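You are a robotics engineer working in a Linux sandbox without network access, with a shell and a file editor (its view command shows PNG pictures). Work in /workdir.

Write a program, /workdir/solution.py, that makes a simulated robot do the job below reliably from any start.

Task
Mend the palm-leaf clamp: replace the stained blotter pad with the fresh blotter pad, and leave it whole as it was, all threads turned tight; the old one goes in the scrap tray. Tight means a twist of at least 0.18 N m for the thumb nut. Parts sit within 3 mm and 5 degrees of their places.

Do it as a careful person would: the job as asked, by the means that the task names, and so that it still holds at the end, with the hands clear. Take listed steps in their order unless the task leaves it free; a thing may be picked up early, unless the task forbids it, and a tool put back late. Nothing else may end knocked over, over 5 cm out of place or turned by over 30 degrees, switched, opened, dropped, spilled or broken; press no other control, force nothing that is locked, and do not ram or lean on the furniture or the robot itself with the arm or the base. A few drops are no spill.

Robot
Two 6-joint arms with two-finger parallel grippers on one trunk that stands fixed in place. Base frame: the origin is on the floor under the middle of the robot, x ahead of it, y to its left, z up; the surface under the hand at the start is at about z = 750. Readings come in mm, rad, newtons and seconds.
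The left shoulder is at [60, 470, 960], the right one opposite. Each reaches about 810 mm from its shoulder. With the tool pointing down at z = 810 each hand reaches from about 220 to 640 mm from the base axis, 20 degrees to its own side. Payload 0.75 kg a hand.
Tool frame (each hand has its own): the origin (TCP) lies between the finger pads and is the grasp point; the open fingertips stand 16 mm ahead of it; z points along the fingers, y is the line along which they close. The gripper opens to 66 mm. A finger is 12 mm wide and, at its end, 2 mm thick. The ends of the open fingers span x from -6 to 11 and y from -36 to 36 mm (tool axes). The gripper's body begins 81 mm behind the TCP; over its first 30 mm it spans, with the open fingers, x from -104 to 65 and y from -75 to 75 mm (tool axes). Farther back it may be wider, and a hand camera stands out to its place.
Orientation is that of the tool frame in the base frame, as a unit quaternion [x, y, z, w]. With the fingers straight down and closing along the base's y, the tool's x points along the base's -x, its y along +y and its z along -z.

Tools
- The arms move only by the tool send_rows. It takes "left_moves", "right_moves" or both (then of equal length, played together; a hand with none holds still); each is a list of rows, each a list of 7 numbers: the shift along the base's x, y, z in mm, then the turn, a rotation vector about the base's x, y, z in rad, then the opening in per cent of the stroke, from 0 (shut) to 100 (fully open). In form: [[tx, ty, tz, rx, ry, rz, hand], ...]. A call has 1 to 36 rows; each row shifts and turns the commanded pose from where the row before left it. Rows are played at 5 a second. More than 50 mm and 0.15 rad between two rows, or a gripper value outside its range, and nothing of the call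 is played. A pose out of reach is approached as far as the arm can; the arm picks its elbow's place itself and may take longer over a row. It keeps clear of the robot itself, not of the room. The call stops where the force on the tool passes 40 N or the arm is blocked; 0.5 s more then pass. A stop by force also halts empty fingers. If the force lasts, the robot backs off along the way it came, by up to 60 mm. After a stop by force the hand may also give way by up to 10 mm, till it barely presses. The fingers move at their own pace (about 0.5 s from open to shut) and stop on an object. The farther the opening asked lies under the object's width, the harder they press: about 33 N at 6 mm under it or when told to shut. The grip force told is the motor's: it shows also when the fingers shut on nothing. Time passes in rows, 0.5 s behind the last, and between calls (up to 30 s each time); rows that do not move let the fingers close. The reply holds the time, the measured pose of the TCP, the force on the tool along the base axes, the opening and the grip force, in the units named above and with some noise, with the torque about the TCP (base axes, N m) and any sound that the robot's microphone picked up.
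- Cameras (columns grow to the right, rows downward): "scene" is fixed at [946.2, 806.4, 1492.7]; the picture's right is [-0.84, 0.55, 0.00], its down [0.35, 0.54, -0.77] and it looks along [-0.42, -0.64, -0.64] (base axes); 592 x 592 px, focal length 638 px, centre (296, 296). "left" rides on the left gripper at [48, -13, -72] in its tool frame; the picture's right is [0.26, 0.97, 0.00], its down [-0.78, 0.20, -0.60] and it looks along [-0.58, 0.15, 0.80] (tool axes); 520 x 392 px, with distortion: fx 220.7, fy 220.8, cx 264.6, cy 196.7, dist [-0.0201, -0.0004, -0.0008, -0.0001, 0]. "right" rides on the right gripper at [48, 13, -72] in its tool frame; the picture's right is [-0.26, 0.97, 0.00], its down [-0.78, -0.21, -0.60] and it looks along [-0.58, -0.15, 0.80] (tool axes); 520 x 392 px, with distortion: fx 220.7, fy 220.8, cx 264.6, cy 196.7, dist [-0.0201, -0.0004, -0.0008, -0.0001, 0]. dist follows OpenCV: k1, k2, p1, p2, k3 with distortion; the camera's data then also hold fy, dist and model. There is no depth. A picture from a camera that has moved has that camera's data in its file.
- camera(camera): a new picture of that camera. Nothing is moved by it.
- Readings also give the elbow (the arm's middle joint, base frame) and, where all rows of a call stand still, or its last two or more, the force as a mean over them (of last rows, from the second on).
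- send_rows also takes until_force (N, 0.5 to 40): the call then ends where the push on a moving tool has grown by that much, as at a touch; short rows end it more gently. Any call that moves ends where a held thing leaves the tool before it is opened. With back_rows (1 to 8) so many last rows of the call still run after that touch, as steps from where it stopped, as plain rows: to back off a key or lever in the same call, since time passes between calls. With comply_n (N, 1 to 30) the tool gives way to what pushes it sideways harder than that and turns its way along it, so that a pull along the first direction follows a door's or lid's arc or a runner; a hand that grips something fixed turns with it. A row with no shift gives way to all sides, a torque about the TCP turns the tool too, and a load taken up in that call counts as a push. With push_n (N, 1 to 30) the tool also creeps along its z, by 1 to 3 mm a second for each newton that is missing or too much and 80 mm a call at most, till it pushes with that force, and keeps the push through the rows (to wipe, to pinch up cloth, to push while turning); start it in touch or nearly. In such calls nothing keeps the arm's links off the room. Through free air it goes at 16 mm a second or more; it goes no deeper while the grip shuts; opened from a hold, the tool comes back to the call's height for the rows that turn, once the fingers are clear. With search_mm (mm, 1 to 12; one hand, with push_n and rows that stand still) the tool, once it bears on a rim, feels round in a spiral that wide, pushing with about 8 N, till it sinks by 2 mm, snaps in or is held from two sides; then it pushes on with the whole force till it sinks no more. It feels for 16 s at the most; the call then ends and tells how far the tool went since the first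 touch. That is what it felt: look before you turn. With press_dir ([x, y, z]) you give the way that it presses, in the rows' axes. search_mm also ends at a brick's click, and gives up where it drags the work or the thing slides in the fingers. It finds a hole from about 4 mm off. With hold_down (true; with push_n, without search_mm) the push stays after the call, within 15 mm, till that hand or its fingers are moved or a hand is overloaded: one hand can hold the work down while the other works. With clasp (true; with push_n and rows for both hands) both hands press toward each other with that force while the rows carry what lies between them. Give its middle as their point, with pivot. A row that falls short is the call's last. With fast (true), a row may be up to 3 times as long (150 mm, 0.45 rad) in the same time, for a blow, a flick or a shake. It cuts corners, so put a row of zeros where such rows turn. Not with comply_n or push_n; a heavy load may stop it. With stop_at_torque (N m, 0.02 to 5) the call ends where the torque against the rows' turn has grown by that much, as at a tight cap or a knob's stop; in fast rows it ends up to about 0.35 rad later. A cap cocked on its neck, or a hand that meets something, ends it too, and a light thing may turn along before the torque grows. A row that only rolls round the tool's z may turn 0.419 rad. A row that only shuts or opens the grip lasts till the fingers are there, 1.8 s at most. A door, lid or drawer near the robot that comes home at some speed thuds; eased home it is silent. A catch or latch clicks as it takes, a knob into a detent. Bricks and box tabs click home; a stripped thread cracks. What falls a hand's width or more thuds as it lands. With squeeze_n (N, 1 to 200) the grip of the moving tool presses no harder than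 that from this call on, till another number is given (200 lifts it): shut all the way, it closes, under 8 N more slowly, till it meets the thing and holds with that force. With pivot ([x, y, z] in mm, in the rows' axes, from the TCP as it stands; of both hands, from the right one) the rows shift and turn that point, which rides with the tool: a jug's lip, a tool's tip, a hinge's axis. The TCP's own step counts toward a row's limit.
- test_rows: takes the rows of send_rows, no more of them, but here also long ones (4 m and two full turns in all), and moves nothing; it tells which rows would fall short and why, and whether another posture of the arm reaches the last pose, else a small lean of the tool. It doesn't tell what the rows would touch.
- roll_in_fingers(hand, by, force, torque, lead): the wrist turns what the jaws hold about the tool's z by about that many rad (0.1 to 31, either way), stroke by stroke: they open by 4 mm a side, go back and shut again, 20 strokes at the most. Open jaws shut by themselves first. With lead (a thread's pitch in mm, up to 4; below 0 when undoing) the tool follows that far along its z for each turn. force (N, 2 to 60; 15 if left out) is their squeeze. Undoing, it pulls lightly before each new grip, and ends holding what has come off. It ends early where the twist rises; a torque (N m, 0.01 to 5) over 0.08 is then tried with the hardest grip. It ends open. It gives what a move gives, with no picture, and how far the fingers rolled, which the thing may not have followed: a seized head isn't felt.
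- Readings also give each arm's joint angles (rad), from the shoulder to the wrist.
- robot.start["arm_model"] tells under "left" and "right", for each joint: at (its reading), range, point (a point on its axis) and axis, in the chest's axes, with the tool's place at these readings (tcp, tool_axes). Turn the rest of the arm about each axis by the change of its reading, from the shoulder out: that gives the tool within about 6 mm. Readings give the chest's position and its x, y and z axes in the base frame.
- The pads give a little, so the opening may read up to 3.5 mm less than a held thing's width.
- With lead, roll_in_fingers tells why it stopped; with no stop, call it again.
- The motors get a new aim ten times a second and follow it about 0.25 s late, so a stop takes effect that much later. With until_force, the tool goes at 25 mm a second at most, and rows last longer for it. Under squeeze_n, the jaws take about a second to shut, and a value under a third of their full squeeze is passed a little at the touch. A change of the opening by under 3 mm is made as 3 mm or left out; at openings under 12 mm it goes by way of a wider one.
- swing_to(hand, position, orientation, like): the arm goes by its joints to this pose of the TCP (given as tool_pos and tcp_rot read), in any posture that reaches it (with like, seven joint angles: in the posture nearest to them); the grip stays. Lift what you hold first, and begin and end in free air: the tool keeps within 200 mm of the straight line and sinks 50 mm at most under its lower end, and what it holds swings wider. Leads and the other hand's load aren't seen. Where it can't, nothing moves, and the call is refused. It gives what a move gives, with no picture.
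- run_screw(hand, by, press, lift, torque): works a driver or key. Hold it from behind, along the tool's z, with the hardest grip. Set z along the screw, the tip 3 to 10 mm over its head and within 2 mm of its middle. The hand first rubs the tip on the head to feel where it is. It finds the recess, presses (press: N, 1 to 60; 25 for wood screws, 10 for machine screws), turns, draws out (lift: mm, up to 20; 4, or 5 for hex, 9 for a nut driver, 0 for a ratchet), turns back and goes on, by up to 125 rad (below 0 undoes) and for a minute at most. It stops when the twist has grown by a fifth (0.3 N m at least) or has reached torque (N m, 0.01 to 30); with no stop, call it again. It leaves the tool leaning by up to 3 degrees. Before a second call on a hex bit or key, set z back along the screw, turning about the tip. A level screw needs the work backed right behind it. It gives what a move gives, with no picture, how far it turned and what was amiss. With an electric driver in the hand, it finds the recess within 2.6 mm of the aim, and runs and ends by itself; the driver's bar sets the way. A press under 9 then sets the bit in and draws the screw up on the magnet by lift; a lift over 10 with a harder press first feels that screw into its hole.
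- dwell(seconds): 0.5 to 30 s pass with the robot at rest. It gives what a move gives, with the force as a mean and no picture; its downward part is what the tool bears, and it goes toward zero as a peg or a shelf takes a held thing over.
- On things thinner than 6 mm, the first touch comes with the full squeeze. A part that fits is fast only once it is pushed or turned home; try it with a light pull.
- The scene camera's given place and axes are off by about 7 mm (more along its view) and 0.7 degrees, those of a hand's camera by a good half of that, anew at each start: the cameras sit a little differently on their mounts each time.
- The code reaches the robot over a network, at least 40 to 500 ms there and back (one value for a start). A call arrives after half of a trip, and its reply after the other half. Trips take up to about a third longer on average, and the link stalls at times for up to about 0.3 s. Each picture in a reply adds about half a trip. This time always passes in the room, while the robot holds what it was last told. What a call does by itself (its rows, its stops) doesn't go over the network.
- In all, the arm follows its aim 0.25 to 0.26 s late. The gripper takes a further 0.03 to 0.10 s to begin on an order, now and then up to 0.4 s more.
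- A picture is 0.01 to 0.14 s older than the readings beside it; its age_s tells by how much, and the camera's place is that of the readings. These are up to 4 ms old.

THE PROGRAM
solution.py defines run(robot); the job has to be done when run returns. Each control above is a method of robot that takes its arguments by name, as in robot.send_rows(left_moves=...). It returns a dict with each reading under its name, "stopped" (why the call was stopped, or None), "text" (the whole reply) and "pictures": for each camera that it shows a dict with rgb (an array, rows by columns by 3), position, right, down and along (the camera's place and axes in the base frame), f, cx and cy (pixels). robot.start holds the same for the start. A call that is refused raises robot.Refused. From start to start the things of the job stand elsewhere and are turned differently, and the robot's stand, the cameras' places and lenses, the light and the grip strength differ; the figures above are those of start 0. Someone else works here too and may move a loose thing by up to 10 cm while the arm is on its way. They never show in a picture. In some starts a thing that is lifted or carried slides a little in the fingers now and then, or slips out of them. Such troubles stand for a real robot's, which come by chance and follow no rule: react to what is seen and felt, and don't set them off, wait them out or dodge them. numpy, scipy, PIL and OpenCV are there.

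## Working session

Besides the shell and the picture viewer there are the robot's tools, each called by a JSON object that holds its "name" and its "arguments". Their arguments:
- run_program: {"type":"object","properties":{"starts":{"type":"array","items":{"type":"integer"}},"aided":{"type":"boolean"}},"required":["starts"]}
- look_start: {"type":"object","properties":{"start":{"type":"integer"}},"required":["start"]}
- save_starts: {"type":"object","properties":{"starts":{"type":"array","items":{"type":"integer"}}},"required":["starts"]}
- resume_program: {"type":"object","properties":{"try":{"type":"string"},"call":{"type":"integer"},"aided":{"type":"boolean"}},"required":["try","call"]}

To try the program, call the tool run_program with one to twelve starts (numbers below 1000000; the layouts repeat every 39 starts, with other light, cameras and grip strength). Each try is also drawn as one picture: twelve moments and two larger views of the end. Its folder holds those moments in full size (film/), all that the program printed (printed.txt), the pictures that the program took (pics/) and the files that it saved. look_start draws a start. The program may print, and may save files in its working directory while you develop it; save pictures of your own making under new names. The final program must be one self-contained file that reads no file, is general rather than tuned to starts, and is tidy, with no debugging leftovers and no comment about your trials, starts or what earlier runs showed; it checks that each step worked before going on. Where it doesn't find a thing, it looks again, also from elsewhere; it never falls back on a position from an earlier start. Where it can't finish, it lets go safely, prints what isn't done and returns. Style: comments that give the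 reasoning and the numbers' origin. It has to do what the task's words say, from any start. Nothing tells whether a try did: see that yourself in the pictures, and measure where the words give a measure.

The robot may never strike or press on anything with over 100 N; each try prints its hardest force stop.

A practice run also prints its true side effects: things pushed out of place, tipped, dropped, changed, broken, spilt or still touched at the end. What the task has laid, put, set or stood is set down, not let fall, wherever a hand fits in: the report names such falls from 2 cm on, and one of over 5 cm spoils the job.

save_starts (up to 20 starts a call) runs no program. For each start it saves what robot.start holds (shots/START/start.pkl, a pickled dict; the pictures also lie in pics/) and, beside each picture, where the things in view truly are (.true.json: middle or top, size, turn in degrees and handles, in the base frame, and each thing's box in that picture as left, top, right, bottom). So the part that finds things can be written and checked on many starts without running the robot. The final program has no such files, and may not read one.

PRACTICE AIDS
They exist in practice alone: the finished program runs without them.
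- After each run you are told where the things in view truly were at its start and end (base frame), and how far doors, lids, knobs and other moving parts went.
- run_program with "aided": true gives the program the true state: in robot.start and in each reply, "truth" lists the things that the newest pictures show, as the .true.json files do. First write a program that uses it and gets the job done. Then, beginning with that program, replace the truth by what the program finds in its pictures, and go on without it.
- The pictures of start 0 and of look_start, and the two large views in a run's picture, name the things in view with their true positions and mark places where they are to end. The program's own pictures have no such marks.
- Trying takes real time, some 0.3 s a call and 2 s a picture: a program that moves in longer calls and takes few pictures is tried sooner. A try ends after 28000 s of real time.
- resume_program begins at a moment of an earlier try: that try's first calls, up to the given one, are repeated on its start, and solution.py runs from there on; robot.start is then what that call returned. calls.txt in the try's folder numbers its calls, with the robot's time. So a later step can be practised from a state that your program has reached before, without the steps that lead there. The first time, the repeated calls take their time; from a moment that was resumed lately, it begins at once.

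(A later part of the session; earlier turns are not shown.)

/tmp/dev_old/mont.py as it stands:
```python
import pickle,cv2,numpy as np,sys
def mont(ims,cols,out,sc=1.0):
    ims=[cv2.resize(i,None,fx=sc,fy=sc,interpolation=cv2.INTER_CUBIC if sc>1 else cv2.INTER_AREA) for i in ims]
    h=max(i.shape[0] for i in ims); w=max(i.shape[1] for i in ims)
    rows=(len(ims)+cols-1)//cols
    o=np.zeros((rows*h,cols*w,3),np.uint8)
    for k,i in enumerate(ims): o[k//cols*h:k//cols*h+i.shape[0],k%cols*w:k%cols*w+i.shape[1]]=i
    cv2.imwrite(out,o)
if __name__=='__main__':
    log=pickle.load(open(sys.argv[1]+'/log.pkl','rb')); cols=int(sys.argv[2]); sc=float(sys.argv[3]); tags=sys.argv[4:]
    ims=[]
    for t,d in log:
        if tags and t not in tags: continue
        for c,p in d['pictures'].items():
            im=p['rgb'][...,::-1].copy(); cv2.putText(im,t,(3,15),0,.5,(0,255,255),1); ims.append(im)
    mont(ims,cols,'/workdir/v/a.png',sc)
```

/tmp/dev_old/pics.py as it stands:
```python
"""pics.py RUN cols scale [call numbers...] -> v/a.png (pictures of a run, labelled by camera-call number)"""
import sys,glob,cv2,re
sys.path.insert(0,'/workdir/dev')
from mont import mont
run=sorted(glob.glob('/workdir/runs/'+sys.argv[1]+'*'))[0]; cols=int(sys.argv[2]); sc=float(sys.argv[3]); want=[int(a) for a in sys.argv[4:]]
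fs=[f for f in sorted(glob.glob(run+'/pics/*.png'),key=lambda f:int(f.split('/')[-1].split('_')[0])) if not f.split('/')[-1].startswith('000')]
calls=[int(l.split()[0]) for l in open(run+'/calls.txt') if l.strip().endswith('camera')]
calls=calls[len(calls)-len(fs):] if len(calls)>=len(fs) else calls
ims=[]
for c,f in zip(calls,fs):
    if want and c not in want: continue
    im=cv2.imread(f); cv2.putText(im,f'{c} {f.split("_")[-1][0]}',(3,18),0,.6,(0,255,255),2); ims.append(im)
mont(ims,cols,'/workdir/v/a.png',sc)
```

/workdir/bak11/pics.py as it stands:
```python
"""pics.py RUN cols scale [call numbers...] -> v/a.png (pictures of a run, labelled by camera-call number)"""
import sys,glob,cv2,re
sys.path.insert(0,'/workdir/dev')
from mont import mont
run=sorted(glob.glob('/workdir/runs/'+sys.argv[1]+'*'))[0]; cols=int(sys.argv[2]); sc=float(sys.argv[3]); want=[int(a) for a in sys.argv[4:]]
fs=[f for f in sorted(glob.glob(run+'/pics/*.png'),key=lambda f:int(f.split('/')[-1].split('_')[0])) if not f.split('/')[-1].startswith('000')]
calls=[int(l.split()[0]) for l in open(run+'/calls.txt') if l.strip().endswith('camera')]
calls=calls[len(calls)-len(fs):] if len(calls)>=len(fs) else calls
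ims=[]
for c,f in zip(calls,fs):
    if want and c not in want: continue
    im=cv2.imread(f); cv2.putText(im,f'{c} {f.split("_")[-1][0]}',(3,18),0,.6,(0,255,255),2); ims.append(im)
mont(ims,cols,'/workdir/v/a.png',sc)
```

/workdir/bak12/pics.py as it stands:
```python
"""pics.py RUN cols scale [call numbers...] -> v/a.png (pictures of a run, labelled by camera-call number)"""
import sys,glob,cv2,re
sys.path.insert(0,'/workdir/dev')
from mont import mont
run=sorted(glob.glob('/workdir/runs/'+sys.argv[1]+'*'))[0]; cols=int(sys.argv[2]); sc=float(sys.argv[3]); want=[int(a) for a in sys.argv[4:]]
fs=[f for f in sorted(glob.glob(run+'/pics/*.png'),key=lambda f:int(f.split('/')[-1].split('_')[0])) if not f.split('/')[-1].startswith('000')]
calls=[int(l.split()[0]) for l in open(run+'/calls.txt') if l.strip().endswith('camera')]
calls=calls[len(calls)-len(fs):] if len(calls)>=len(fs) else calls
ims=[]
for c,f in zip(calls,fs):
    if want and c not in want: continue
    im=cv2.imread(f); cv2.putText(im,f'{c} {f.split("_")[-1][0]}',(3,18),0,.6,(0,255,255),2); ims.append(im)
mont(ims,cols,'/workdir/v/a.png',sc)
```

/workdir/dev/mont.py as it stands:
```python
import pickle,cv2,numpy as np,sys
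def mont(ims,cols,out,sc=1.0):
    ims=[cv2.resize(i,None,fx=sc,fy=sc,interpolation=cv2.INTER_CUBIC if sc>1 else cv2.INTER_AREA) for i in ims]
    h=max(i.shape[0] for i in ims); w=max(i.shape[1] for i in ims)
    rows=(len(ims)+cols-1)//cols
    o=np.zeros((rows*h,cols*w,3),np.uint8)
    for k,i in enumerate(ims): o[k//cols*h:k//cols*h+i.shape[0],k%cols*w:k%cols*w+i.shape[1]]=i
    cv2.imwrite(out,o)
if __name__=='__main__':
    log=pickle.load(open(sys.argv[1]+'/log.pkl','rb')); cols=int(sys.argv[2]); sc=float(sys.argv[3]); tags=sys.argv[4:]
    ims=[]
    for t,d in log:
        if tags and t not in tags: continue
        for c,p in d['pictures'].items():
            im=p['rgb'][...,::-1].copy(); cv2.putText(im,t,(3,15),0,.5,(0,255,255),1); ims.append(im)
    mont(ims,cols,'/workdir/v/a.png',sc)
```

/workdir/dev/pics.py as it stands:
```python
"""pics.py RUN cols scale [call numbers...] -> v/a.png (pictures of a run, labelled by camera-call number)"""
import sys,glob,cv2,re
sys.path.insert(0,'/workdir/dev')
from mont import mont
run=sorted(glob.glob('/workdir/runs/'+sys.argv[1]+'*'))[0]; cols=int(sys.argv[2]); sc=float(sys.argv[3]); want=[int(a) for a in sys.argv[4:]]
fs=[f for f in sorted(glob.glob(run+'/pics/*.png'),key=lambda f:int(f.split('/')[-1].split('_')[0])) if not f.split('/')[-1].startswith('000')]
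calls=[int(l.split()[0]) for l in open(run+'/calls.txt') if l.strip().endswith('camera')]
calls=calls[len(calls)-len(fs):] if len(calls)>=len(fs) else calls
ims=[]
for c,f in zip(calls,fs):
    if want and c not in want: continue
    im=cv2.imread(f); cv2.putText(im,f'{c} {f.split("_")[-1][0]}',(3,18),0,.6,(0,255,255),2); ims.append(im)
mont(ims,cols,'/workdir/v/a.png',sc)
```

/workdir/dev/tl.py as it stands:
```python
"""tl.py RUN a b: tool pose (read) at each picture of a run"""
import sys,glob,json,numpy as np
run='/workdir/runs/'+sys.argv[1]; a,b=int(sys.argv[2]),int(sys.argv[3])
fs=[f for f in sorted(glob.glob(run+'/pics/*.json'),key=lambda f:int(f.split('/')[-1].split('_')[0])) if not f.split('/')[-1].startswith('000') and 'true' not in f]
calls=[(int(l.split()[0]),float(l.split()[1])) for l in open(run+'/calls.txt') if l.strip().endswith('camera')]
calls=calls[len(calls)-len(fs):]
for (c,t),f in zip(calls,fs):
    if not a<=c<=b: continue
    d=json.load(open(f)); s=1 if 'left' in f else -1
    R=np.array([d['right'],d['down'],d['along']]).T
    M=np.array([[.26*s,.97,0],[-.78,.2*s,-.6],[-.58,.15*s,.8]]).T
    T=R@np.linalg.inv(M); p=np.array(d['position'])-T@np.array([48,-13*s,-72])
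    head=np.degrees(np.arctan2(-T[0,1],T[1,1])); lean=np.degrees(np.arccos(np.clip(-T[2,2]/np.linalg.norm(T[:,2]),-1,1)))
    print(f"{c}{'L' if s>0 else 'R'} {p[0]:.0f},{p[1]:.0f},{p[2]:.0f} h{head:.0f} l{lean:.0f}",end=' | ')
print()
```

{"name": "run_program", "arguments": {"starts": [3900,3901,3902,3904,3911,3912,3914,3919,3922,3926,3930,3936]}}

```text
start 3900: the program ran to its end; ended at 1338 s after 815 calls; force stops 0; side effects: none; picture: runs/044_start3900/film.png
truly, at the start (base frame, mm): blotter pad middle [410.0, 65.0, 770.0], turned -90.0 degrees; dark leaf bundle middle [410.0, 65.0, 781.0], turned -90.0 degrees; fresh blotter pad middle [494.0, -174.0, 755.0], turned -91.0 degrees; pale leaf bundle middle [410.0, 65.0, 804.0], turned -90.0 degrees; blotter pad middle [410.0, 65.0, 816.0], turned -90.0 degrees; clamp board middle [410.0, 65.0, 829.0], turned -90.0 degrees; thumb nut middle [410.0, 130.0, 845.0], turned -90.0 degrees; thumb nut middle [410.0, 0.0, 845.0], turned -90.0 degrees; stained blotter pad middle [410.0, 65.0, 793.0], turned -90.0 degrees; scrap top [380.0, -275.0, 754.0], turned -90.0 degrees; clamp bed middle [410.0, 65.0, 797.0], turned -90.0 degrees; scrap tray middle [380.0, -275.0, 761.0], turned -90.0 degrees; leaflet middle [428.0, 453.0, 883.0], turned -91.0 degrees; fanned book middle [680.0, -12.0, 853.0], turned -71.0 degrees
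truly, at the end (base frame, mm): blotter pad middle [408.0, 65.0, 770.0], turned -91.0 degrees; dark leaf bundle middle [408.0, 65.0, 781.0], turned -91.0 degrees; fresh blotter pad middle [408.0, 66.0, 793.0], turned -91.0 degrees; pale leaf bundle middle [407.0, 65.0, 804.0], turned -91.0 degrees; blotter pad middle [407.0, 65.0, 816.0], turned -90.0 degrees; clamp board middle [407.0, 65.0, 829.0], turned -90.0 degrees; thumb nut middle [409.0, 130.0, 845.0], turned -43.0 degrees; thumb nut middle [407.0, 0.0, 845.0], turned -32.0 degrees; stained blotter pad middle [382.0, -276.0, 759.0], turned -90.0 degrees; scrap top [380.0, -275.0, 754.0], turned -90.0 degrees; leaflet middle [428.0, 453.0, 883.0], turned -91.0 degrees; scrap tray middle [380.0, -275.0, 761.0], turned -90.0 degrees; clamp bed middle [408.0, 65.0, 797.0], turned -91.0 degrees

start 3901: the program ran to its end; ended at 2119 s after 1117 calls; force stops 1, the hardest at 40 N; side effects: none; picture: runs/044_start3901/film.png
truly, at the start (base frame, mm): blotter pad middle [460.0, 115.0, 770.0], turned -90.0 degrees; dark leaf bundle middle [460.0, 115.0, 781.0], turned -90.0 degrees; fresh blotter pad middle [580.0, -292.0, 755.0], turned 85.0 degrees; pale leaf bundle middle [460.0, 115.0, 804.0], turned -90.0 degrees; blotter pad middle [460.0, 115.0, 816.0], turned -90.0 degrees; clamp board middle [460.0, 115.0, 829.0], turned -90.0 degrees; thumb nut middle [460.0, 180.0, 845.0], turned -90.0 degrees; thumb nut middle [460.0, 50.0, 845.0], turned -90.0 degrees; stained blotter pad middle [460.0, 115.0, 793.0], turned -90.0 degrees; scrap top [430.0, -225.0, 754.0], turned -90.0 degrees; scrap tray middle [430.0, -225.0, 761.0], turned -90.0 degrees; clamp bed middle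 [460.0, 115.0, 797.0], turned -90.0 degrees
truly, at the end (base frame, mm): blotter pad middle [457.0, 116.0, 770.0], turned -89.0 degrees; dark leaf bundle middle [457.0, 116.0, 781.0], turned -89.0 degrees; fresh blotter pad middle [456.0, 116.0, 793.0], turned 91.0 degrees; pale leaf bundle middle [456.0, 116.0, 804.0], turned -89.0 degrees; blotter pad middle [456.0, 116.0, 816.0], turned -89.0 degrees; clamp board middle [456.0, 118.0, 829.0], turned -89.0 degrees; thumb nut middle [456.0, 182.0, 845.0], turned -1.0 degrees; thumb nut middle [458.0, 52.0, 845.0], turned -23.0 degrees; stained blotter pad middle [431.0, -228.0, 759.0], turned -90.0 degrees; scrap top [430.0, -225.0, 754.0], turned -90.0 degrees; leaflet middle [468.0, 500.0, 883.0], turned -96.0 degrees; scrap tray middle [430.0, -225.0, 761.0], turned -90.0 degrees; clamp bed middle [457.0, 117.0, 797.0], turned -89.0 degrees
Trying again: the right nut isn't where it was.
Trying again: the left nut doesn't take its thread.
Trying again: the left arm was stopped (stopped in row 12 (left hand): the force on the tool passed its limit at 40 N (the readings are from after the stop); the commanded pose is now the measured one).

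start 3902: the program ran to its end; ended at 1504 s after 847 calls; force stops 0; side effects: none; picture: runs/044_start3902/film.png
truly, at the start (base frame, mm): blotter pad middle [510.0, 115.0, 770.0], turned -90.0 degrees; dark leaf bundle middle [510.0, 115.0, 781.0], turned -90.0 degrees; fresh blotter pad middle [583.0, -257.0, 755.0], turned -87.0 degrees; pale leaf bundle middle [510.0, 115.0, 804.0], turned -90.0 degrees; blotter pad middle [510.0, 115.0, 816.0], turned -90.0 degrees; clamp board middle [510.0, 115.0, 829.0], turned -90.0 degrees; thumb nut middle [510.0, 180.0, 845.0], turned -90.0 degrees; thumb nut middle [510.0, 50.0, 845.0], turned -90.0 degrees; stained blotter pad middle [510.0, 115.0, 793.0], turned -90.0 degrees; scrap top [480.0, -225.0, 754.0], turned -90.0 degrees; scrap tray middle [480.0, -225.0, 761.0], turned -90.0 degrees; clamp bed middle [510.0, 115.0, 797.0], turned -90.0 degrees
truly, at the end (base frame, mm): blotter pad middle [508.0, 117.0, 770.0], turned -91.0 degrees; dark leaf bundle middle [508.0, 117.0, 781.0], turned -91.0 degrees; fresh blotter pad middle [508.0, 116.0, 793.0], turned -91.0 degrees; pale leaf bundle middle [507.0, 117.0, 804.0], turned -91.0 degrees; blotter pad middle [506.0, 116.0, 816.0], turned -91.0 degrees; clamp board middle [507.0, 117.0, 829.0], turned -91.0 degrees; thumb nut middle [508.0, 182.0, 845.0], turned -54.0 degrees; thumb nut middle [506.0, 52.0, 845.0], turned -81.0 degrees; stained blotter pad middle [482.0, -225.0, 759.0], turned -90.0 degrees; scrap top [482.0, -224.0, 754.0], turned -90.0 degrees; scrap tray middle [482.0, -224.0, 761.0], turned -90.0 degrees; leaflet middle [521.0, 508.0, 883.0], turned -95.0 degrees; clamp bed middle [507.0, 117.0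, 797.0], turned -91.0 degrees
Trying again: the stained pad doesn't get down.
Trying again: the right nut isn't made out in the fingers.

start 3904: the program ran to its end; ended at 1111 s after 654 calls; force stops 0; side effects: none; picture: runs/044_start3904/film.png
truly, at the start (base frame, mm): blotter pad middle [410.0, 115.0, 770.0], turned -90.0 degrees; dark leaf bundle middle [410.0, 115.0, 781.0], turned -90.0 degrees; fresh blotter pad middle [512.0, -165.0, 755.0], turned -85.0 degrees; pale leaf bundle middle [410.0, 115.0, 804.0], turned -90.0 degrees; blotter pad middle [410.0, 115.0, 816.0], turned -90.0 degrees; clamp board middle [410.0, 115.0, 829.0], turned -90.0 degrees; thumb nut middle [410.0, 180.0, 845.0], turned -90.0 degrees; thumb nut middle [410.0, 50.0, 845.0], turned -90.0 degrees; stained blotter pad middle [410.0, 115.0, 793.0], turned -90.0 degrees; scrap top [380.0, -225.0, 754.0], turned -90.0 degrees; clamp bed middle [410.0, 115.0, 797.0], turned -90.0 degrees; scrap tray middle [380.0, -225.0, 761.0], turned -90.0 degrees; leaflet middle [411.0, 511.0, 883.0], turned -86.0 degrees; fanned book middle [680.0, 38.0, 853.0], turned -71.0 degrees
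truly, at the end (base frame, mm): blotter pad middle [408.0, 116.0, 770.0], turned -90.0 degrees; dark leaf bundle middle [408.0, 116.0, 781.0], turned -90.0 degrees; fresh blotter pad middle [408.0, 117.0, 793.0], turned -90.0 degrees; pale leaf bundle middle [408.0, 117.0, 804.0], turned -90.0 degrees; blotter pad middle [408.0, 117.0, 816.0], turned -90.0 degrees; clamp board middle [408.0, 117.0, 829.0], turned -91.0 degrees; thumb nut middle [409.0, 181.0, 845.0], turned -54.0 degrees; thumb nut middle [409.0, 51.0, 845.0], turned -62.0 degrees; stained blotter pad middle [378.0, -225.0, 759.0], turned -90.0 degrees; scrap top [380.0, -225.0, 754.0], turned -90.0 degrees; leaflet middle [411.0, 511.0, 883.0], turned -86.0 degrees; scrap tray middle [380.0, -225.0, 761.0], turned -90.0 degrees; clamp bed middle [409.0, 116.0, 797.0], turned -90.0 degrees
Trying again: the left nut isn't made out in the fingers.

start 3911: the program ran to its end; ended at 1408 s after 830 calls; force stops 0; side effects: none; picture: runs/044_start3911/film.png
truly, at the start (base frame, mm): blotter pad middle [510.0, 165.0, 770.0], turned -90.0 degrees; dark leaf bundle middle [510.0, 165.0, 781.0], turned -90.0 degrees; fresh blotter pad middle [614.0, -194.0, 755.0], turned -84.0 degrees; pale leaf bundle middle [510.0, 165.0, 804.0], turned -90.0 degrees; blotter pad middle [510.0, 165.0, 816.0], turned -90.0 degrees; clamp board middle [510.0, 165.0, 829.0], turned -90.0 degrees; thumb nut middle [510.0, 230.0, 845.0], turned -90.0 degrees; thumb nut middle [510.0, 100.0, 845.0], turned -90.0 degrees; stained blotter pad middle [510.0, 165.0, 793.0], turned -90.0 degrees; scrap top [480.0, -175.0, 754.0], turned -90.0 degrees; clamp bed middle [510.0, 165.0, 797.0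], turned -90.0 degrees; scrap tray middle [480.0, -175.0, 761.0], turned -90.0 degrees; leaflet middle [523.0, 545.0, 883.0], turned -92.0 degrees
truly, at the end (base frame, mm): blotter pad middle [507.0, 166.0, 770.0], turned -92.0 degrees; dark leaf bundle middle [507.0, 166.0, 781.0], turned -92.0 degrees; fresh blotter pad middle [507.0, 167.0, 793.0], turned -92.0 degrees; pale leaf bundle middle [506.0, 167.0, 804.0], turned -92.0 degrees; blotter pad middle [507.0, 166.0, 816.0], turned -92.0 degrees; clamp board middle [505.0, 166.0, 829.0], turned -92.0 degrees; thumb nut middle [508.0, 232.0, 845.0], turned -37.0 degrees; thumb nut middle [504.0, 102.0, 845.0], turned -61.0 degrees; stained blotter pad middle [479.0, -178.0, 759.0], turned -90.0 degrees; scrap top [480.0, -175.0, 754.0], turned -90.0 degrees; scrap tray middle [480.0, -175.0, 761.0], turned -90.0 degrees; leaflet middle [523.0, 545.0, 883.0], turned -92.0 degrees; clamp bed middle [506.0, 167.0, 797.0], turned -92.0 degrees
Trying again: the left arm was stopped (stopped in row 12 (left hand): the held thing left the tool; the commanded pose is now the measured one).
Trying again: the right arm was stopped (stopped in row 9 (right hand): the held thing left the tool; the commanded pose is now the measured one).

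start 3912: the program ran to its end; ended at 2068 s after 1104 calls; force stops 1, the hardest at 40 N; side effects: none; picture: runs/044_start3912/film.png
truly, at the start (base frame, mm): blotter pad middle [410.0, 15.0, 770.0], turned -90.0 degrees; dark leaf bundle middle [410.0, 15.0, 781.0], turned -90.0 degrees; fresh blotter pad middle [525.0, -303.0, 755.0], turned -93.0 degrees; pale leaf bundle middle [410.0, 15.0, 804.0], turned -90.0 degrees; blotter pad middle [410.0, 15.0, 816.0], turned -90.0 degrees; clamp board middle [410.0, 15.0, 829.0], turned -90.0 degrees; thumb nut middle [410.0, 80.0, 845.0], turned -90.0 degrees; thumb nut middle [410.0, -50.0, 845.0], turned -90.0 degrees; stained blotter pad middle [410.0, 15.0, 793.0], turned -90.0 degrees; scrap top [380.0, -325.0, 754.0], turned -90.0 degrees; clamp bed middle [410.0, 15.0, 797.0], turned -90.0 degrees; scrap tray middle [380.0, -325.0, 761.0], turned -90.0 degrees; fanned book middle [680.0, -62.0, 853.0], turned -71.0 degrees; leaflet middle [428.0, 412.0, 883.0], turned -94.0 degrees; fanned book middle [710.0, -402.0, 865.0], turned -53.0 degrees; toppled book middle [718.0, 126.0, 765.0], turned -174.0 degrees
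truly, at the end (base frame, mm): blotter pad middle [436.0, 19.0, 770.0], turned -81.0 degrees; dark leaf bundle middle [436.0, 19.0, 781.0], turned -81.0 degrees; fresh blotter pad middle [436.0, 18.0, 793.0], turned -81.0 degrees; pale leaf bundle middle [435.0, 19.0, 804.0], turned -81.0 degrees; blotter pad middle [435.0, 18.0, 816.0], turned -81.0 degrees; clamp board middle [436.0, 18.0, 829.0], turned -81.0 degrees; thumb nut middle [425.0, 83.0, 845.0], turned -34.0 degrees; thumb nut middle [445.0, -46.0, 845.0], turned 64.0 degrees; stained blotter pad middle [381.0, -326.0, 759.0], turned -90.0 degrees; scrap top [380.0, -325.0, 754.0], turned -90.0 degrees; leaflet middle [428.0, 412.0, 883.0], turned -94.0 degrees; scrap tray middle [380.0, -325.0, 761.0], turned -90.0 degrees; clamp bed middle [435.0, 18.0, 797.0], turned -81.0 degrees
Trying again: the left hand can't get round the fresh pad.
Trying again: the right arm was stopped (stopped in row 13 (right hand): the force on the tool passed its limit at 40 N (the readings are from after the stop); the commanded pose is now the measured one).
Trying again: the right arm was stopped (stopped in row 9 (right hand): the held thing left the tool; the commanded pose is now the measured one).
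Trying again: the right arm was stopped (stopped in row 8 (right hand): the held thing left the tool; the commanded pose is now the measured one).
Trying again: the right arm was stopped (stopped in row 9 (right hand): the held thing left the tool; the commanded pose is now the measured one).
Trying again: the right arm was stopped (stopped in row 7 (right hand): the held thing left the tool; the commanded pose is now the measured one).
Trying again: the right arm was stopped (stopped in row 9 (right hand): the held thing left the tool; the commanded pose is now the measured one).
Trying again: the right nut doesn't take its thread.

start 3914: the program ran to its end; ended at 1397 s after 772 calls; force stops 0; side effects: none; picture: runs/044_start3914/film.png
truly, at the start (base frame, mm): blotter pad middle [460.0, 65.0, 770.0], turned -90.0 degrees; dark leaf bundle middle [460.0, 65.0, 781.0], turned -90.0 degrees; fresh blotter pad middle [547.0, -206.0, 755.0], turned -93.0 degrees; pale leaf bundle middle [460.0, 65.0, 804.0], turned -90.0 degrees; blotter pad middle [460.0, 65.0, 816.0], turned -90.0 degrees; clamp board middle [460.0, 65.0, 829.0], turned -90.0 degrees; thumb nut middle [460.0, 130.0, 845.0], turned -90.0 degrees; thumb nut middle [460.0, 0.0, 845.0], turned -90.0 degrees; stained blotter pad middle [460.0, 65.0, 793.0], turned -90.0 degrees; scrap top [430.0, -275.0, 754.0], turned -90.0 degrees; clamp bed middle [460.0, 65.0, 797.0], turned -90.0 degrees; scrap tray middle [430.0, -275.0, 761.0], turned -90.0 degrees; leaflet middle [488.0, 445.0, 883.0], turned -88.0 degrees; fanned book middle [730.0, -12.0, 853.0], turned -71.0 degrees
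truly, at the end (base frame, mm): blotter pad middle [456.0, 66.0, 770.0], turned -91.0 degrees; dark leaf bundle middle [456.0, 66.0, 781.0], turned -91.0 degrees; fresh blotter pad middle [457.0, 66.0, 793.0], turned -91.0 degrees; pale leaf bundle middle [456.0, 66.0, 804.0], turned -91.0 degrees; blotter pad middle [457.0, 65.0, 816.0], turned -91.0 degrees; clamp board middle [457.0, 65.0, 829.0], turned -91.0 degrees; thumb nut middle [458.0, 131.0, 845.0], turned -49.0 degrees; thumb nut middle [456.0, 2.0, 845.0], turned -31.0 degrees; stained blotter pad middle [432.0, -269.0, 759.0], turned -90.0 degrees; scrap top [430.0, -275.0, 754.0], turned -90.0 degrees; leaflet middle [488.0, 445.0, 883.0], turned -88.0 degrees; scrap tray middle [430.0, -275.0, 761.0], turned -90.0 degrees; clamp bed middle [457.0, 67.0, 797.0], turned -91.0 degrees

start 3919: the program ran to its end; ended at 1567 s after 824 calls; force stops 0; side effects: none; picture: runs/044_start3919/film.png
truly, at the start (base frame, mm): blotter pad middle [510.0, 115.0, 770.0], turned -90.0 degrees; dark leaf bundle middle [510.0, 115.0, 781.0], turned -90.0 degrees; fresh blotter pad middle [604.0, -120.0, 755.0], turned 98.0 degrees; pale leaf bundle middle [510.0, 115.0, 804.0], turned -90.0 degrees; blotter pad middle [510.0, 115.0, 816.0], turned -90.0 degrees; clamp board middle [510.0, 115.0, 829.0], turned -90.0 degrees; thumb nut middle [510.0, 180.0, 845.0], turned -90.0 degrees; thumb nut middle [510.0, 50.0, 845.0], turned -90.0 degrees; stained blotter pad middle [510.0, 115.0, 793.0], turned -90.0 degrees; scrap top [480.0, -225.0, 754.0], turned -90.0 degrees; clamp bed middle [510.0, 115.0, 797.0], turned -90.0 degrees; leaflet middle [544.0, 512.0, 883.0], turned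 -89.0 degrees; scrap tray middle [480.0, -225.0, 761.0], turned -90.0 degrees
truly, at the end (base frame, mm): blotter pad middle [509.0, 115.0, 770.0], turned -90.0 degrees; dark leaf bundle middle [509.0, 115.0, 781.0], turned -90.0 degrees; fresh blotter pad middle [508.0, 115.0, 793.0], turned 90.0 degrees; pale leaf bundle middle [510.0, 116.0, 804.0], turned -90.0 degrees; blotter pad middle [508.0, 115.0, 816.0], turned -91.0 degrees; clamp board middle [508.0, 114.0, 829.0], turned -91.0 degrees; thumb nut middle [509.0, 180.0, 845.0], turned -43.0 degrees; thumb nut middle [508.0, 50.0, 845.0], turned -34.0 degrees; stained blotter pad middle [480.0, -225.0, 759.0], turned -89.0 degrees; scrap top [480.0, -225.0, 754.0], turned -90.0 degrees; scrap tray middle [480.0, -225.0, 761.0], turned -90.0 degrees; leaflet middle [544.0, 512.0, 883.0], turned -89.0 degrees; clamp bed middle [509.0, 115.0, 797.0], turned -90.0 degrees

start 3922: the program ran to its end; ended at 1375 s after 814 calls; force stops 0; side effects: none; picture: runs/044_start3922/film.png
truly, at the start (base frame, mm): blotter pad middle [410.0, -35.0, 770.0], turned -90.0 degrees; dark leaf bundle middle [410.0, -35.0, 781.0], turned -90.0 degrees; fresh blotter pad middle [544.0, -368.0, 755.0], turned -90.0 degrees; pale leaf bundle middle [410.0, -35.0, 804.0], turned -90.0 degrees; blotter pad middle [410.0, -35.0, 816.0], turned -90.0 degrees; clamp board middle [410.0, -35.0, 829.0], turned -90.0 degrees; thumb nut middle [410.0, 30.0, 845.0], turned -90.0 degrees; thumb nut middle [410.0, -100.0, 845.0], turned -90.0 degrees; stained blotter pad middle [410.0, -35.0, 793.0], turned -90.0 degrees; scrap top [380.0, -375.0, 754.0], turned -90.0 degrees; clamp bed middle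 [410.0, -35.0, 797.0], turned -90.0 degrees; leaflet middle [425.0, 357.0, 883.0], turned -85.0 degrees; scrap tray middle [380.0, -375.0, 761.0], turned -90.0 degrees; fanned book middle [680.0, -112.0, 853.0], turned -71.0 degrees; toppled book middle [718.0, 75.0, 765.0], turned -174.0 degrees
truly, at the end (base frame, mm): blotter pad middle [411.0, -34.0, 770.0], turned -90.0 degrees; dark leaf bundle middle [411.0, -34.0, 781.0], turned -90.0 degrees; fresh blotter pad middle [412.0, -33.0, 793.0], turned -90.0 degrees; pale leaf bundle middle [411.0, -33.0, 804.0], turned -90.0 degrees; blotter pad middle [412.0, -33.0, 816.0], turned -90.0 degrees; clamp board middle [411.0, -34.0, 829.0], turned -90.0 degrees; thumb nut middle [411.0, 31.0, 845.0], turned -42.0 degrees; thumb nut middle [411.0, -99.0, 845.0], turned -32.0 degrees; stained blotter pad middle [383.0, -375.0, 759.0], turned -90.0 degrees; scrap top [380.0, -375.0, 754.0], turned -90.0 degrees; leaflet middle [425.0, 357.0, 883.0], turned -85.0 degrees; scrap tray middle [380.0, -375.0, 761.0], turned -90.0 degrees; clamp bed middle [411.0, -34.0, 797.0], turned -90.0 degrees

start 3926: the program ran to its end; ended at 1399 s after 744 calls; force stops 0; side effects: none; picture: runs/044_start3926/film.png
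truly, at the start (base frame, mm): blotter pad middle [460.0, 115.0, 770.0], turned -90.0 degrees; dark leaf bundle middle [460.0, 115.0, 781.0], turned -90.0 degrees; fresh blotter pad middle [560.0, -329.0, 755.0], turned 94.0 degrees; pale leaf bundle middle [460.0, 115.0, 804.0], turned -90.0 degrees; blotter pad middle [460.0, 115.0, 816.0], turned -90.0 degrees; clamp board middle [460.0, 115.0, 829.0], turned -90.0 degrees; thumb nut middle [460.0, 180.0, 845.0], turned -90.0 degrees; thumb nut middle [460.0, 50.0, 845.0], turned -90.0 degrees; stained blotter pad middle [460.0, 115.0, 793.0], turned -90.0 degrees; scrap top [429.0, -192.0, 754.0], turned -91.0 degrees; clamp bed middle [460.0, 115.0, 797.0], turned -90.0 degrees; scrap tray middle [429.0, -192.0, 761.0], turned -91.0 degrees; leaflet middle [460.0, 505.0, 883.0], turned -83.0 degrees; fanned book middle [730.0, 38.0, 853.0], turned -71.0 degrees
truly, at the end (base frame, mm): blotter pad middle [460.0, 117.0, 770.0], turned -91.0 degrees; dark leaf bundle middle [460.0, 117.0, 781.0], turned -91.0 degrees; fresh blotter pad middle [460.0, 117.0, 793.0], turned 89.0 degrees; pale leaf bundle middle [460.0, 116.0, 804.0], turned -91.0 degrees; blotter pad middle [459.0, 116.0, 816.0], turned -91.0 degrees; clamp board middle [460.0, 117.0, 829.0], turned -91.0 degrees; thumb nut middle [460.0, 182.0, 845.0], turned -48.0 degrees; thumb nut middle [458.0, 52.0, 845.0], turned -10.0 degrees; stained blotter pad middle [429.0, -190.0, 759.0], turned -91.0 degrees; scrap top [429.0, -192.0, 754.0], turned -91.0 degrees; leaflet middle [460.0, 505.0, 883.0], turned -83.0 degrees; scrap tray middle [429.0, -192.0, 761.0], turned -91.0 degrees; clamp bed middle [459.0, 117.0, 797.0], turned -91.0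 degrees

start 3930: the program ran to its end; ended at 995 s after 605 calls; force stops 0; side effects: none; picture: runs/044_start3930/film.png
truly, at the start (base frame, mm): blotter pad middle [410.0, 165.0, 770.0], turned -90.0 degrees; dark leaf bundle middle [410.0, 165.0, 781.0], turned -90.0 degrees; fresh blotter pad middle [514.0, -30.0, 755.0], turned -82.0 degrees; pale leaf bundle middle [410.0, 165.0, 804.0], turned -90.0 degrees; blotter pad middle [410.0, 165.0, 816.0], turned -90.0 degrees; clamp board middle [410.0, 165.0, 829.0], turned -90.0 degrees; thumb nut middle [410.0, 230.0, 845.0], turned -90.0 degrees; thumb nut middle [410.0, 100.0, 845.0], turned -90.0 degrees; stained blotter pad middle [410.0, 165.0, 793.0], turned -90.0 degrees; scrap top [380.0, -175.0, 754.0], turned -90.0 degrees; leaflet middle [426.0, 553.0, 883.0], turned -83.0 degrees; clamp bed middle [410.0, 165.0, 797.0], turned -90.0 degrees; scrap tray middle [380.0, -175.0, 761.0], turned -90.0 degrees; fanned book middle [680.0, 88.0, 853.0], turned -71.0 degrees; toppled book middle [718.0, 276.0, 765.0], turned -174.0 degrees; fanned book middle [682.0, 586.0, 846.0], turned -69.0 degrees
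truly, at the end (base frame, mm): blotter pad middle [411.0, 164.0, 770.0], turned -90.0 degrees; dark leaf bundle middle [411.0, 164.0, 781.0], turned -90.0 degrees; fresh blotter pad middle [411.0, 165.0, 793.0], turned -90.0 degrees; pale leaf bundle middle [409.0, 166.0, 804.0], turned -90.0 degrees; blotter pad middle [410.0, 165.0, 816.0], turned -90.0 degrees; clamp board middle [410.0, 165.0, 829.0], turned -91.0 degrees; thumb nut middle [410.0, 230.0, 845.0], turned -54.0 degrees; thumb nut middle [410.0, 100.0, 845.0], turned -53.0 degrees; stained blotter pad middle [382.0, -177.0, 759.0], turned -90.0 degrees; scrap top [380.0, -175.0, 754.0], turned -90.0 degrees; leaflet middle [426.0, 553.0, 883.0], turned -83.0 degrees; scrap tray middle [380.0, -175.0, 761.0], turned -90.0 degrees; clamp bed middle [410.0, 165.0, 797.0], turned -90.0 degrees

start 3936: the program ran to its end; ended at 1364 s after 829 calls; force stops 0; side effects: none; picture: runs/044_start3936/film.png
truly, at the start (base frame, mm): blotter pad middle [410.0, 65.0, 770.0], turned -90.0 degrees; dark leaf bundle middle [410.0, 65.0, 781.0], turned -90.0 degrees; fresh blotter pad middle [530.0, -302.0, 755.0], turned -85.0 degrees; pale leaf bundle middle [410.0, 65.0, 804.0], turned -90.0 degrees; blotter pad middle [410.0, 65.0, 816.0], turned -90.0 degrees; clamp board middle [410.0, 65.0, 829.0], turned -90.0 degrees; thumb nut middle [410.0, 130.0, 845.0], turned -90.0 degrees; thumb nut middle [410.0, 0.0, 845.0], turned -90.0 degrees; stained blotter pad middle [410.0, 65.0, 793.0], turned -90.0 degrees; scrap top [380.0, -275.0, 754.0], turned -90.0 degrees; scrap tray middle [380.0, -275.0, 761.0], turned -90.0 degrees; clamp bed middle [410.0, 65.0, 797.0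], turned -90.0 degrees; leaflet middle [445.0, 448.0, 883.0], turned -93.0 degrees; fanned book middle [680.0, -12.0, 853.0], turned -71.0 degrees; fanned book middle [710.0, -352.0, 865.0], turned -53.0 degrees
truly, at the end (base frame, mm): blotter pad middle [409.0, 66.0, 770.0], turned -90.0 degrees; dark leaf bundle middle [409.0, 66.0, 781.0], turned -90.0 degrees; fresh blotter pad middle [409.0, 65.0, 793.0], turned -90.0 degrees; pale leaf bundle middle [408.0, 65.0, 804.0], turned -90.0 degrees; blotter pad middle [409.0, 65.0, 816.0], turned -90.0 degrees; clamp board middle [409.0, 65.0, 829.0], turned -90.0 degrees; thumb nut middle [409.0, 131.0, 845.0], turned -42.0 degrees; thumb nut middle [409.0, 1.0, 845.0], turned -46.0 degrees; stained blotter pad middle [379.0, -279.0, 759.0], turned -90.0 degrees; scrap top [380.0, -275.0, 754.0], turned -90.0 degrees; scrap tray middle [380.0, -275.0, 761.0], turned -90.0 degrees; leaflet middle [445.0, 448.0, 883.0], turned -93.0 degrees; clamp bed middle [409.0, 66.0, 797.0], turned -90.0 degrees
Trying again: the left arm was stopped (stopped in row 16 (left hand): the held thing left the tool; the commanded pose is now the measured one).
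```

```bash
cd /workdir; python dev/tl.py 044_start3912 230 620
```

```text
233L 411,37,884 h-92 l2 | 235L 261,280,820 h-92 l1 | 241L 261,278,840 h-92 l0 | 244R 412,-14,860 h88 l2 | 250R 414,-7,817 h88 l2 | 255R 413,-8,882 h88 l1 | 257R 277,-351,810 h89 l2 | 259R 379,-346,811 h89 l2 | 261R 380,-345,798 h89 l2 | 266R 381,-348,819 h89 l2 | 268R 522,-333,825 h85 l2 | 270R 526,-325,780 h86 l2 | 274R 524,-325,794 h86 l2 | 276R 272,-111,794 h88 l2 | 282R 276,-110,808 h89 l2 | 285L 418,42,895 h-92 l1 | 287L 414,35,865 h-92 l1 | 289L 414,34,864 h-92 l1 | 291L 280,-60,820 h-92 l1 | 293L 249,-42,815 h-92 l2 | 294L 249,-42,815 h-92 l2 | 298L 248,-39,868 h-92 l3 | 301R 216,-41,826 h-1 l24 | 305R 263,-33,825 h1 l25 | 306R 264,-32,826 h1 l25 | 307R 264,-32,827 h1 l25 | 311R 237,31,946 h88 l2 | 312R 237,31,946 h88 l2 | 314R 268,-120,824 h103 l2 | 316R 269,-117,778 h103 l2 | 320R 270,-116,826 h103 l2 | 322R 264,-181,793 h89 l2 | 328R 264,-179,815 h89 l2 | 331L 416,40,897 h-92 l1 | 333L 414,35,866 h-93 l1 | 335L 268,-64,823 h-92 l1 | 338L 266,-70,776 h-92 l1 | 342L 265,-70,792 h-92 l2 | 344L 415,38,880 h-92 l1 | 347L 415,34,858 h-92 l1 | 349L 415,33,872 h-92 l1 | 356L 414,34,857 h-92 l1 | 358L 414,35,869 h-92 l1 | 364L 412,35,852 h-92 l1 | 366L 413,34,841 h-92 l1 | 368L 413,37,827 h-92 l1 | 370L 411,37,812 h-92 l2 | 372L 413,35,803 h-92 l1 | 376L 411,37,844 h-92 l2 | 378L 262,114,820 h-92 l1 | 381L 261,112,775 h-91 l1 | 383L 261,110,768 h-91 l1 | 385L 260,111,768 h-91 l1 | 387L 257,109,769 h-91 l1 | 389L 261,110,768 h-91 l1 | 392L 260,110,824 h-91 l1 | 394L 261,98,795 h-91 l1 | 401L 260,100,812 h-91 l1 | 402L 260,100,812 h-91 l1 | 404L 417,38,896 h-93 l1 | 406L 415,35,867 h-93 l1 | 408L 260,281,850 h-92 l1 | 411L 260,277,806 h-92 l1 | 415L 260,278,827 h-92 l1 | 417L 412,36,878 h-93 l2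 | 422L 414,34,856 h-92 l1 | 424L 414,33,852 h-92 l1 | 426L 414,33,852 h-92 l1 | 428L 413,34,875 h-92 l1 | 431L 414,34,859 h-93 l1 | 433L 413,36,872 h-93 l1 | 437L 412,35,858 h-93 l4 | 439L 413,34,852 h-93 l4 | 441L 413,34,852 h-93 l4 | 443L 414,34,875 h-93 l4 | 450L 412,37,858 h-92 l4 | 452L 412,37,847 h-92 l4 | 454L 412,37,836 h-93 l4 | 456L 413,36,826 h-92 l4 | 458L 413,37,818 h-92 l4 | 462L 412,38,859 h-92 l4 | 464L 414,36,897 h-92 l1 | 466L 414,34,868 h-92 l1 | 468L 260,278,839 h-92 l1 | 473L 259,280,793 h-92 l1 | 477L 257,280,815 h-92 l1 | 479L 412,38,876 h-93 l2 | 482L 414,35,854 h-92 l1 | 484L 414,34,851 h-92 l1 | 486L 414,34,851 h-92 l1 | 488L 414,34,877 h-92 l1 | 495L 412,35,851 h-93 l1 | 497L 413,35,838 h-93 l1 | 499L 413,36,828 h-93 l1 | 503L 412,36,869 h-93 l2 | 505L 414,35,897 h-92 l1 | 507L 415,34,870 h-93 l1 | 509L 259,280,828 h-92 l1 | 511L 258,277,784 h-91 l1 | 515L 259,276,800 h-92 l1 | 517L 414,37,880 h-92 l1 | 524L 415,33,861 h-92 l1 | 526L 415,34,878 h-92 l1 | 531L 414,33,856 h-92 l1 | 533L 414,33,850 h-92 l1 | 535L 414,34,850 h-92 l3 | 537L 413,34,873 h-92 l3 | 540L 413,35,858 h-93 l6 | 542L 413,35,846 h-93 l6 | 544L 413,35,839 h-93 l6 | 548L 414,35,882 h-93 l6 | 550L 415,82,896 h-1 l1 | 552L 413,80,868 h-2 l1 | 554L 413,80,868 h-2 l1 | 556L 261,97,822 h-92 l1 | 559L 261,100,774 h-92 l1 | 561L 259,101,767 h-91 l2 | 563L 259,100,767 h-91 l1 | 565L 262,100,767 h-91 l1 | 568L 261,100,799 h-92 l1 | 570L 413,81,885 h-1 l1 | 584L 412,81,877 h-1 l1 | 593L 413,82,859 h-2 l1 | 595L 415,82,858 h-1 l1 | 601L 413,81,858 h-2 l1 | 607L 414,82,858 h-2 l1 | 613L 414,81,858 h-1 l1 | 619L 414,80,859 h-2 l1 | 
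```

View /workdir/runs/044_start3912/film.png

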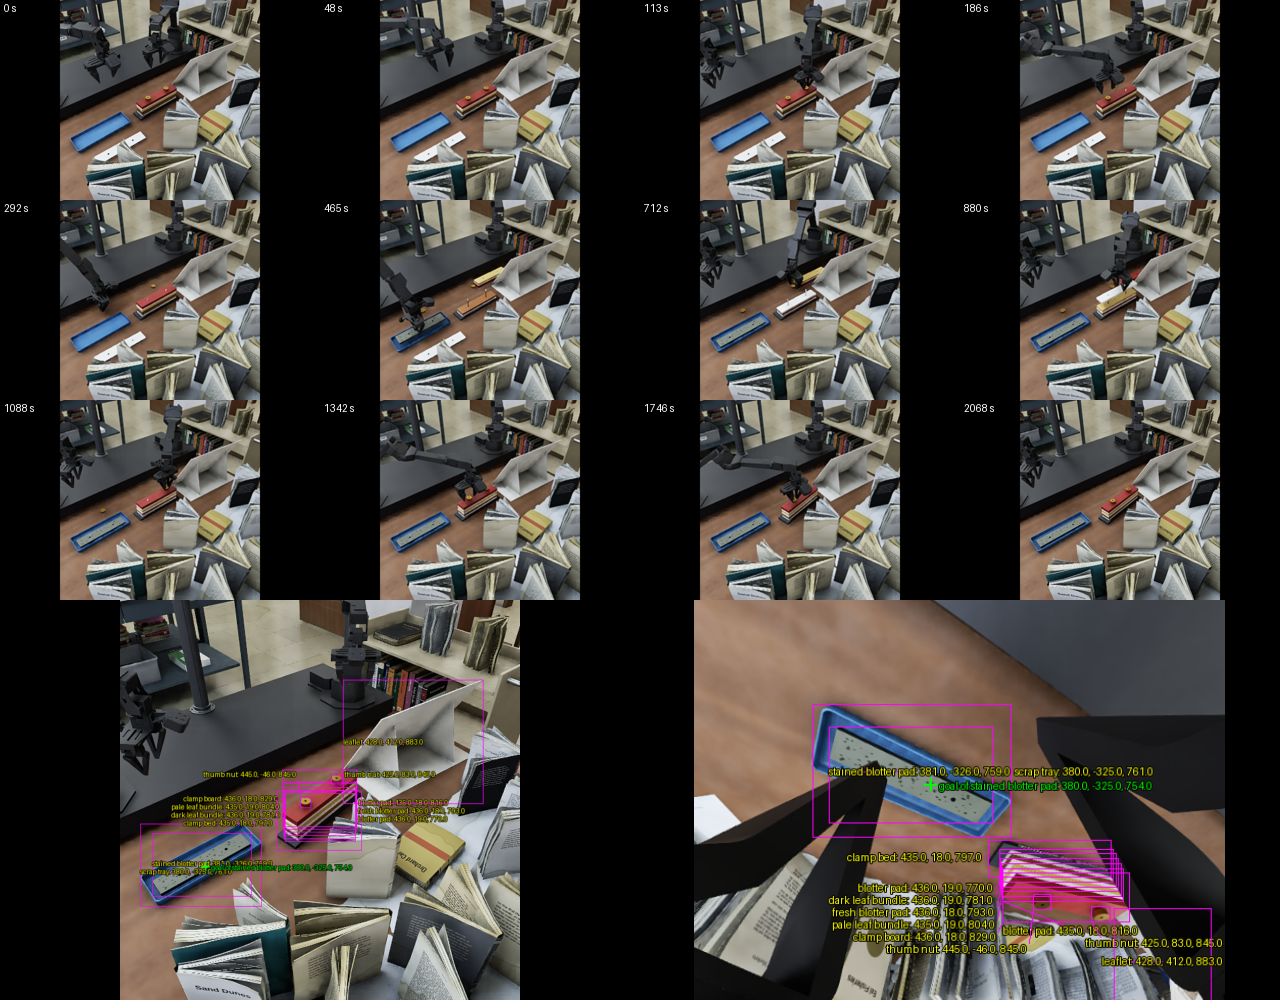

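```bash
cd /workdir && python dev/tl.py 044_start3912 670 1010
```

```text
673L 412,79,856 h-114 l1 | 678R 411,-59,897 h178 l2 | 680R 417,-51,865 h178 l2 | 682R 417,-51,863 h178 l2 | 684R 253,-255,821 h89 l2 | 686R 254,-252,775 h90 l1 | 688R 253,-254,769 h90 l1 | 691R 254,-254,798 h90 l2 | 693R 418,-52,876 h178 l3 | 708R 416,-49,880 h178 l2 | 714R 415,-54,924 h178 l2 | 718R 413,-49,902 h178 l2 | 720R 411,-50,911 h-2 l2 | 722R 411,-52,866 h-2 l2 | 724R 412,-50,862 h-2 l2 | 726R 412,-51,861 h-2 l2 | 735R 410,-51,909 h-2 l2 | 738R 418,-49,867 h-2 l2 | 740R 420,-48,861 h-2 l2 | 749R 410,-51,913 h-2 l2 | 751R 428,-46,909 h-2 l2 | 755R 429,-46,867 h-2 l2 | 757R 430,-45,862 h-2 l2 | 766R 412,-48,913 h-2 l2 | 767R 412,-48,913 h-2 l2 | 769R 438,-44,911 h-2 l2 | 774R 436,-43,866 h-2 l2 | 776R 437,-44,861 h-2 l2 | 785R 410,-49,907 h-2 l2 | 786R 409,-49,907 h-2 l2 | 788R 445,-47,910 h-3 l2 | 790R 449,-42,865 h-2 l2 | 792R 449,-42,863 h-2 l2 | 794R 446,-44,858 h-2 l2 | 796R 449,-43,862 h-2 l2 | 805R 411,-52,905 h-2 l2 | 806R 411,-52,905 h-2 l2 | 808R 444,-49,910 h-2 l2 | 810R 448,-42,866 h-2 l2 | 812R 449,-42,861 h-2 l2 | 817R 454,-43,890 h178 l2 | 819R 252,-258,794 h90 l2 | 826R 251,-259,813 h90 l2 | 828R 415,-51,898 h178 l2 | 830R 452,-42,896 h178 l2 | 832R 252,-257,819 h89 l1 | 834R 251,-256,776 h89 l1 | 836R 250,-256,769 h89 l1 | 839R 252,-257,799 h89 l2 | 841R 453,-44,875 h178 l3 | 851R 452,-41,878 h178 l2 | 861R 454,-41,879 h178 l2 | 875R 453,-40,879 h178 l2 | 885R 451,-44,878 h178 l2 | 893R 454,-42,881 h178 l2 | 905R 453,-42,878 h178 l2 | 916R 455,-40,883 h177 l2 | 924R 454,-42,883 h178 l2 | 934R 252,-253,797 h90 l1 | 941R 252,-252,815 h89 l1 | 943R 449,-43,897 h90 l2 | 945R 445,-51,859 h91 l2 | 947R 251,-257,822 h89 l3 | 949R 250,-255,776 h89 l2 | 951R 252,-254,770 h89 l3 |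 953R 251,-256,769 h89 l3 | 955R 251,-255,770 h89 l3 | 958R 252,-254,800 h90 l3 | 960R 447,-50,878 h90 l2 | 972R 448,-48,864 h91 l2 | 974R 449,-48,862 h91 l2 | 979R 449,-46,863 h91 l1 | 981R 448,-47,859 h91 l1 | 986R 450,-46,862 h91 l1 | 988R 449,-46,863 h91 l1 | 990R 449,-47,862 h91 l1 | 995R 449,-48,862 h91 l1 | 1000R 449,-48,861 h90 l1 | 1005R 448,-49,860 h90 l1 | 1007R 449,-48,858 h91 l1 | 
```

```bash
cd /workdir && python dev/pics.py 044_start3912 4 0.7 693 708 714 718 720 726 735 740 749 757 766 776 812 817 830 841; sed -n 694,750p runs/044_start3912/calls.txt | awk '{printf "%s %s %s; ", $1,$2,substr($4,1,4)}'
```

```text
694 1250.7 send; 695 1253.4 send; 696 1256.2 send; 697 1258.9 send; 698 1261.6 send; 699 1265.3 send; 700 1269.3 send; 701 1270.2 send; 702 1271.1 send; 703 1272.0 send; 704 1272.9 send; 705 1273.8 send; 706 1275.0 send; 707 1281.3 send; 708 1281.5 came; 709 1284.4 send; 710 1287.9 send; 711 1288.8 send; 712 1290.1 send; 713 1292.2 send; 714 1292.4 came; 715 1297.0 send; 716 1298.0 swin; 717 1299.5 send; 718 1299.7 came; 719 1306.3 send; 720 1306.5 came; 721 1309.4 send; 722 1309.6 came; 723 1313.3 send; 724 1313.5 came; 725 1316.4 send; 726 1316.7 came; 727 1318.1 send; 728 1321.0 send; 729 1321.9 send; 730 1323.0 send; 731 1325.1 send; 732 1326.0 send; 733 1327.0 swin; 734 1332.5 send; 735 1332.8 came; 736 1335.7 send; 737 1338.4 send; 738 1338.6 came; 739 1342.1 send; 740 1342.3 came; 741 1343.8 send; 742 1346.8 send; 743 1347.8 send; 744 1349.1 send; 745 1351.2 send; 746 1352.1 send; 747 1353.1 swin; 748 1358.0 send; 749 1358.2 came; 750 1359.9 send; 
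```

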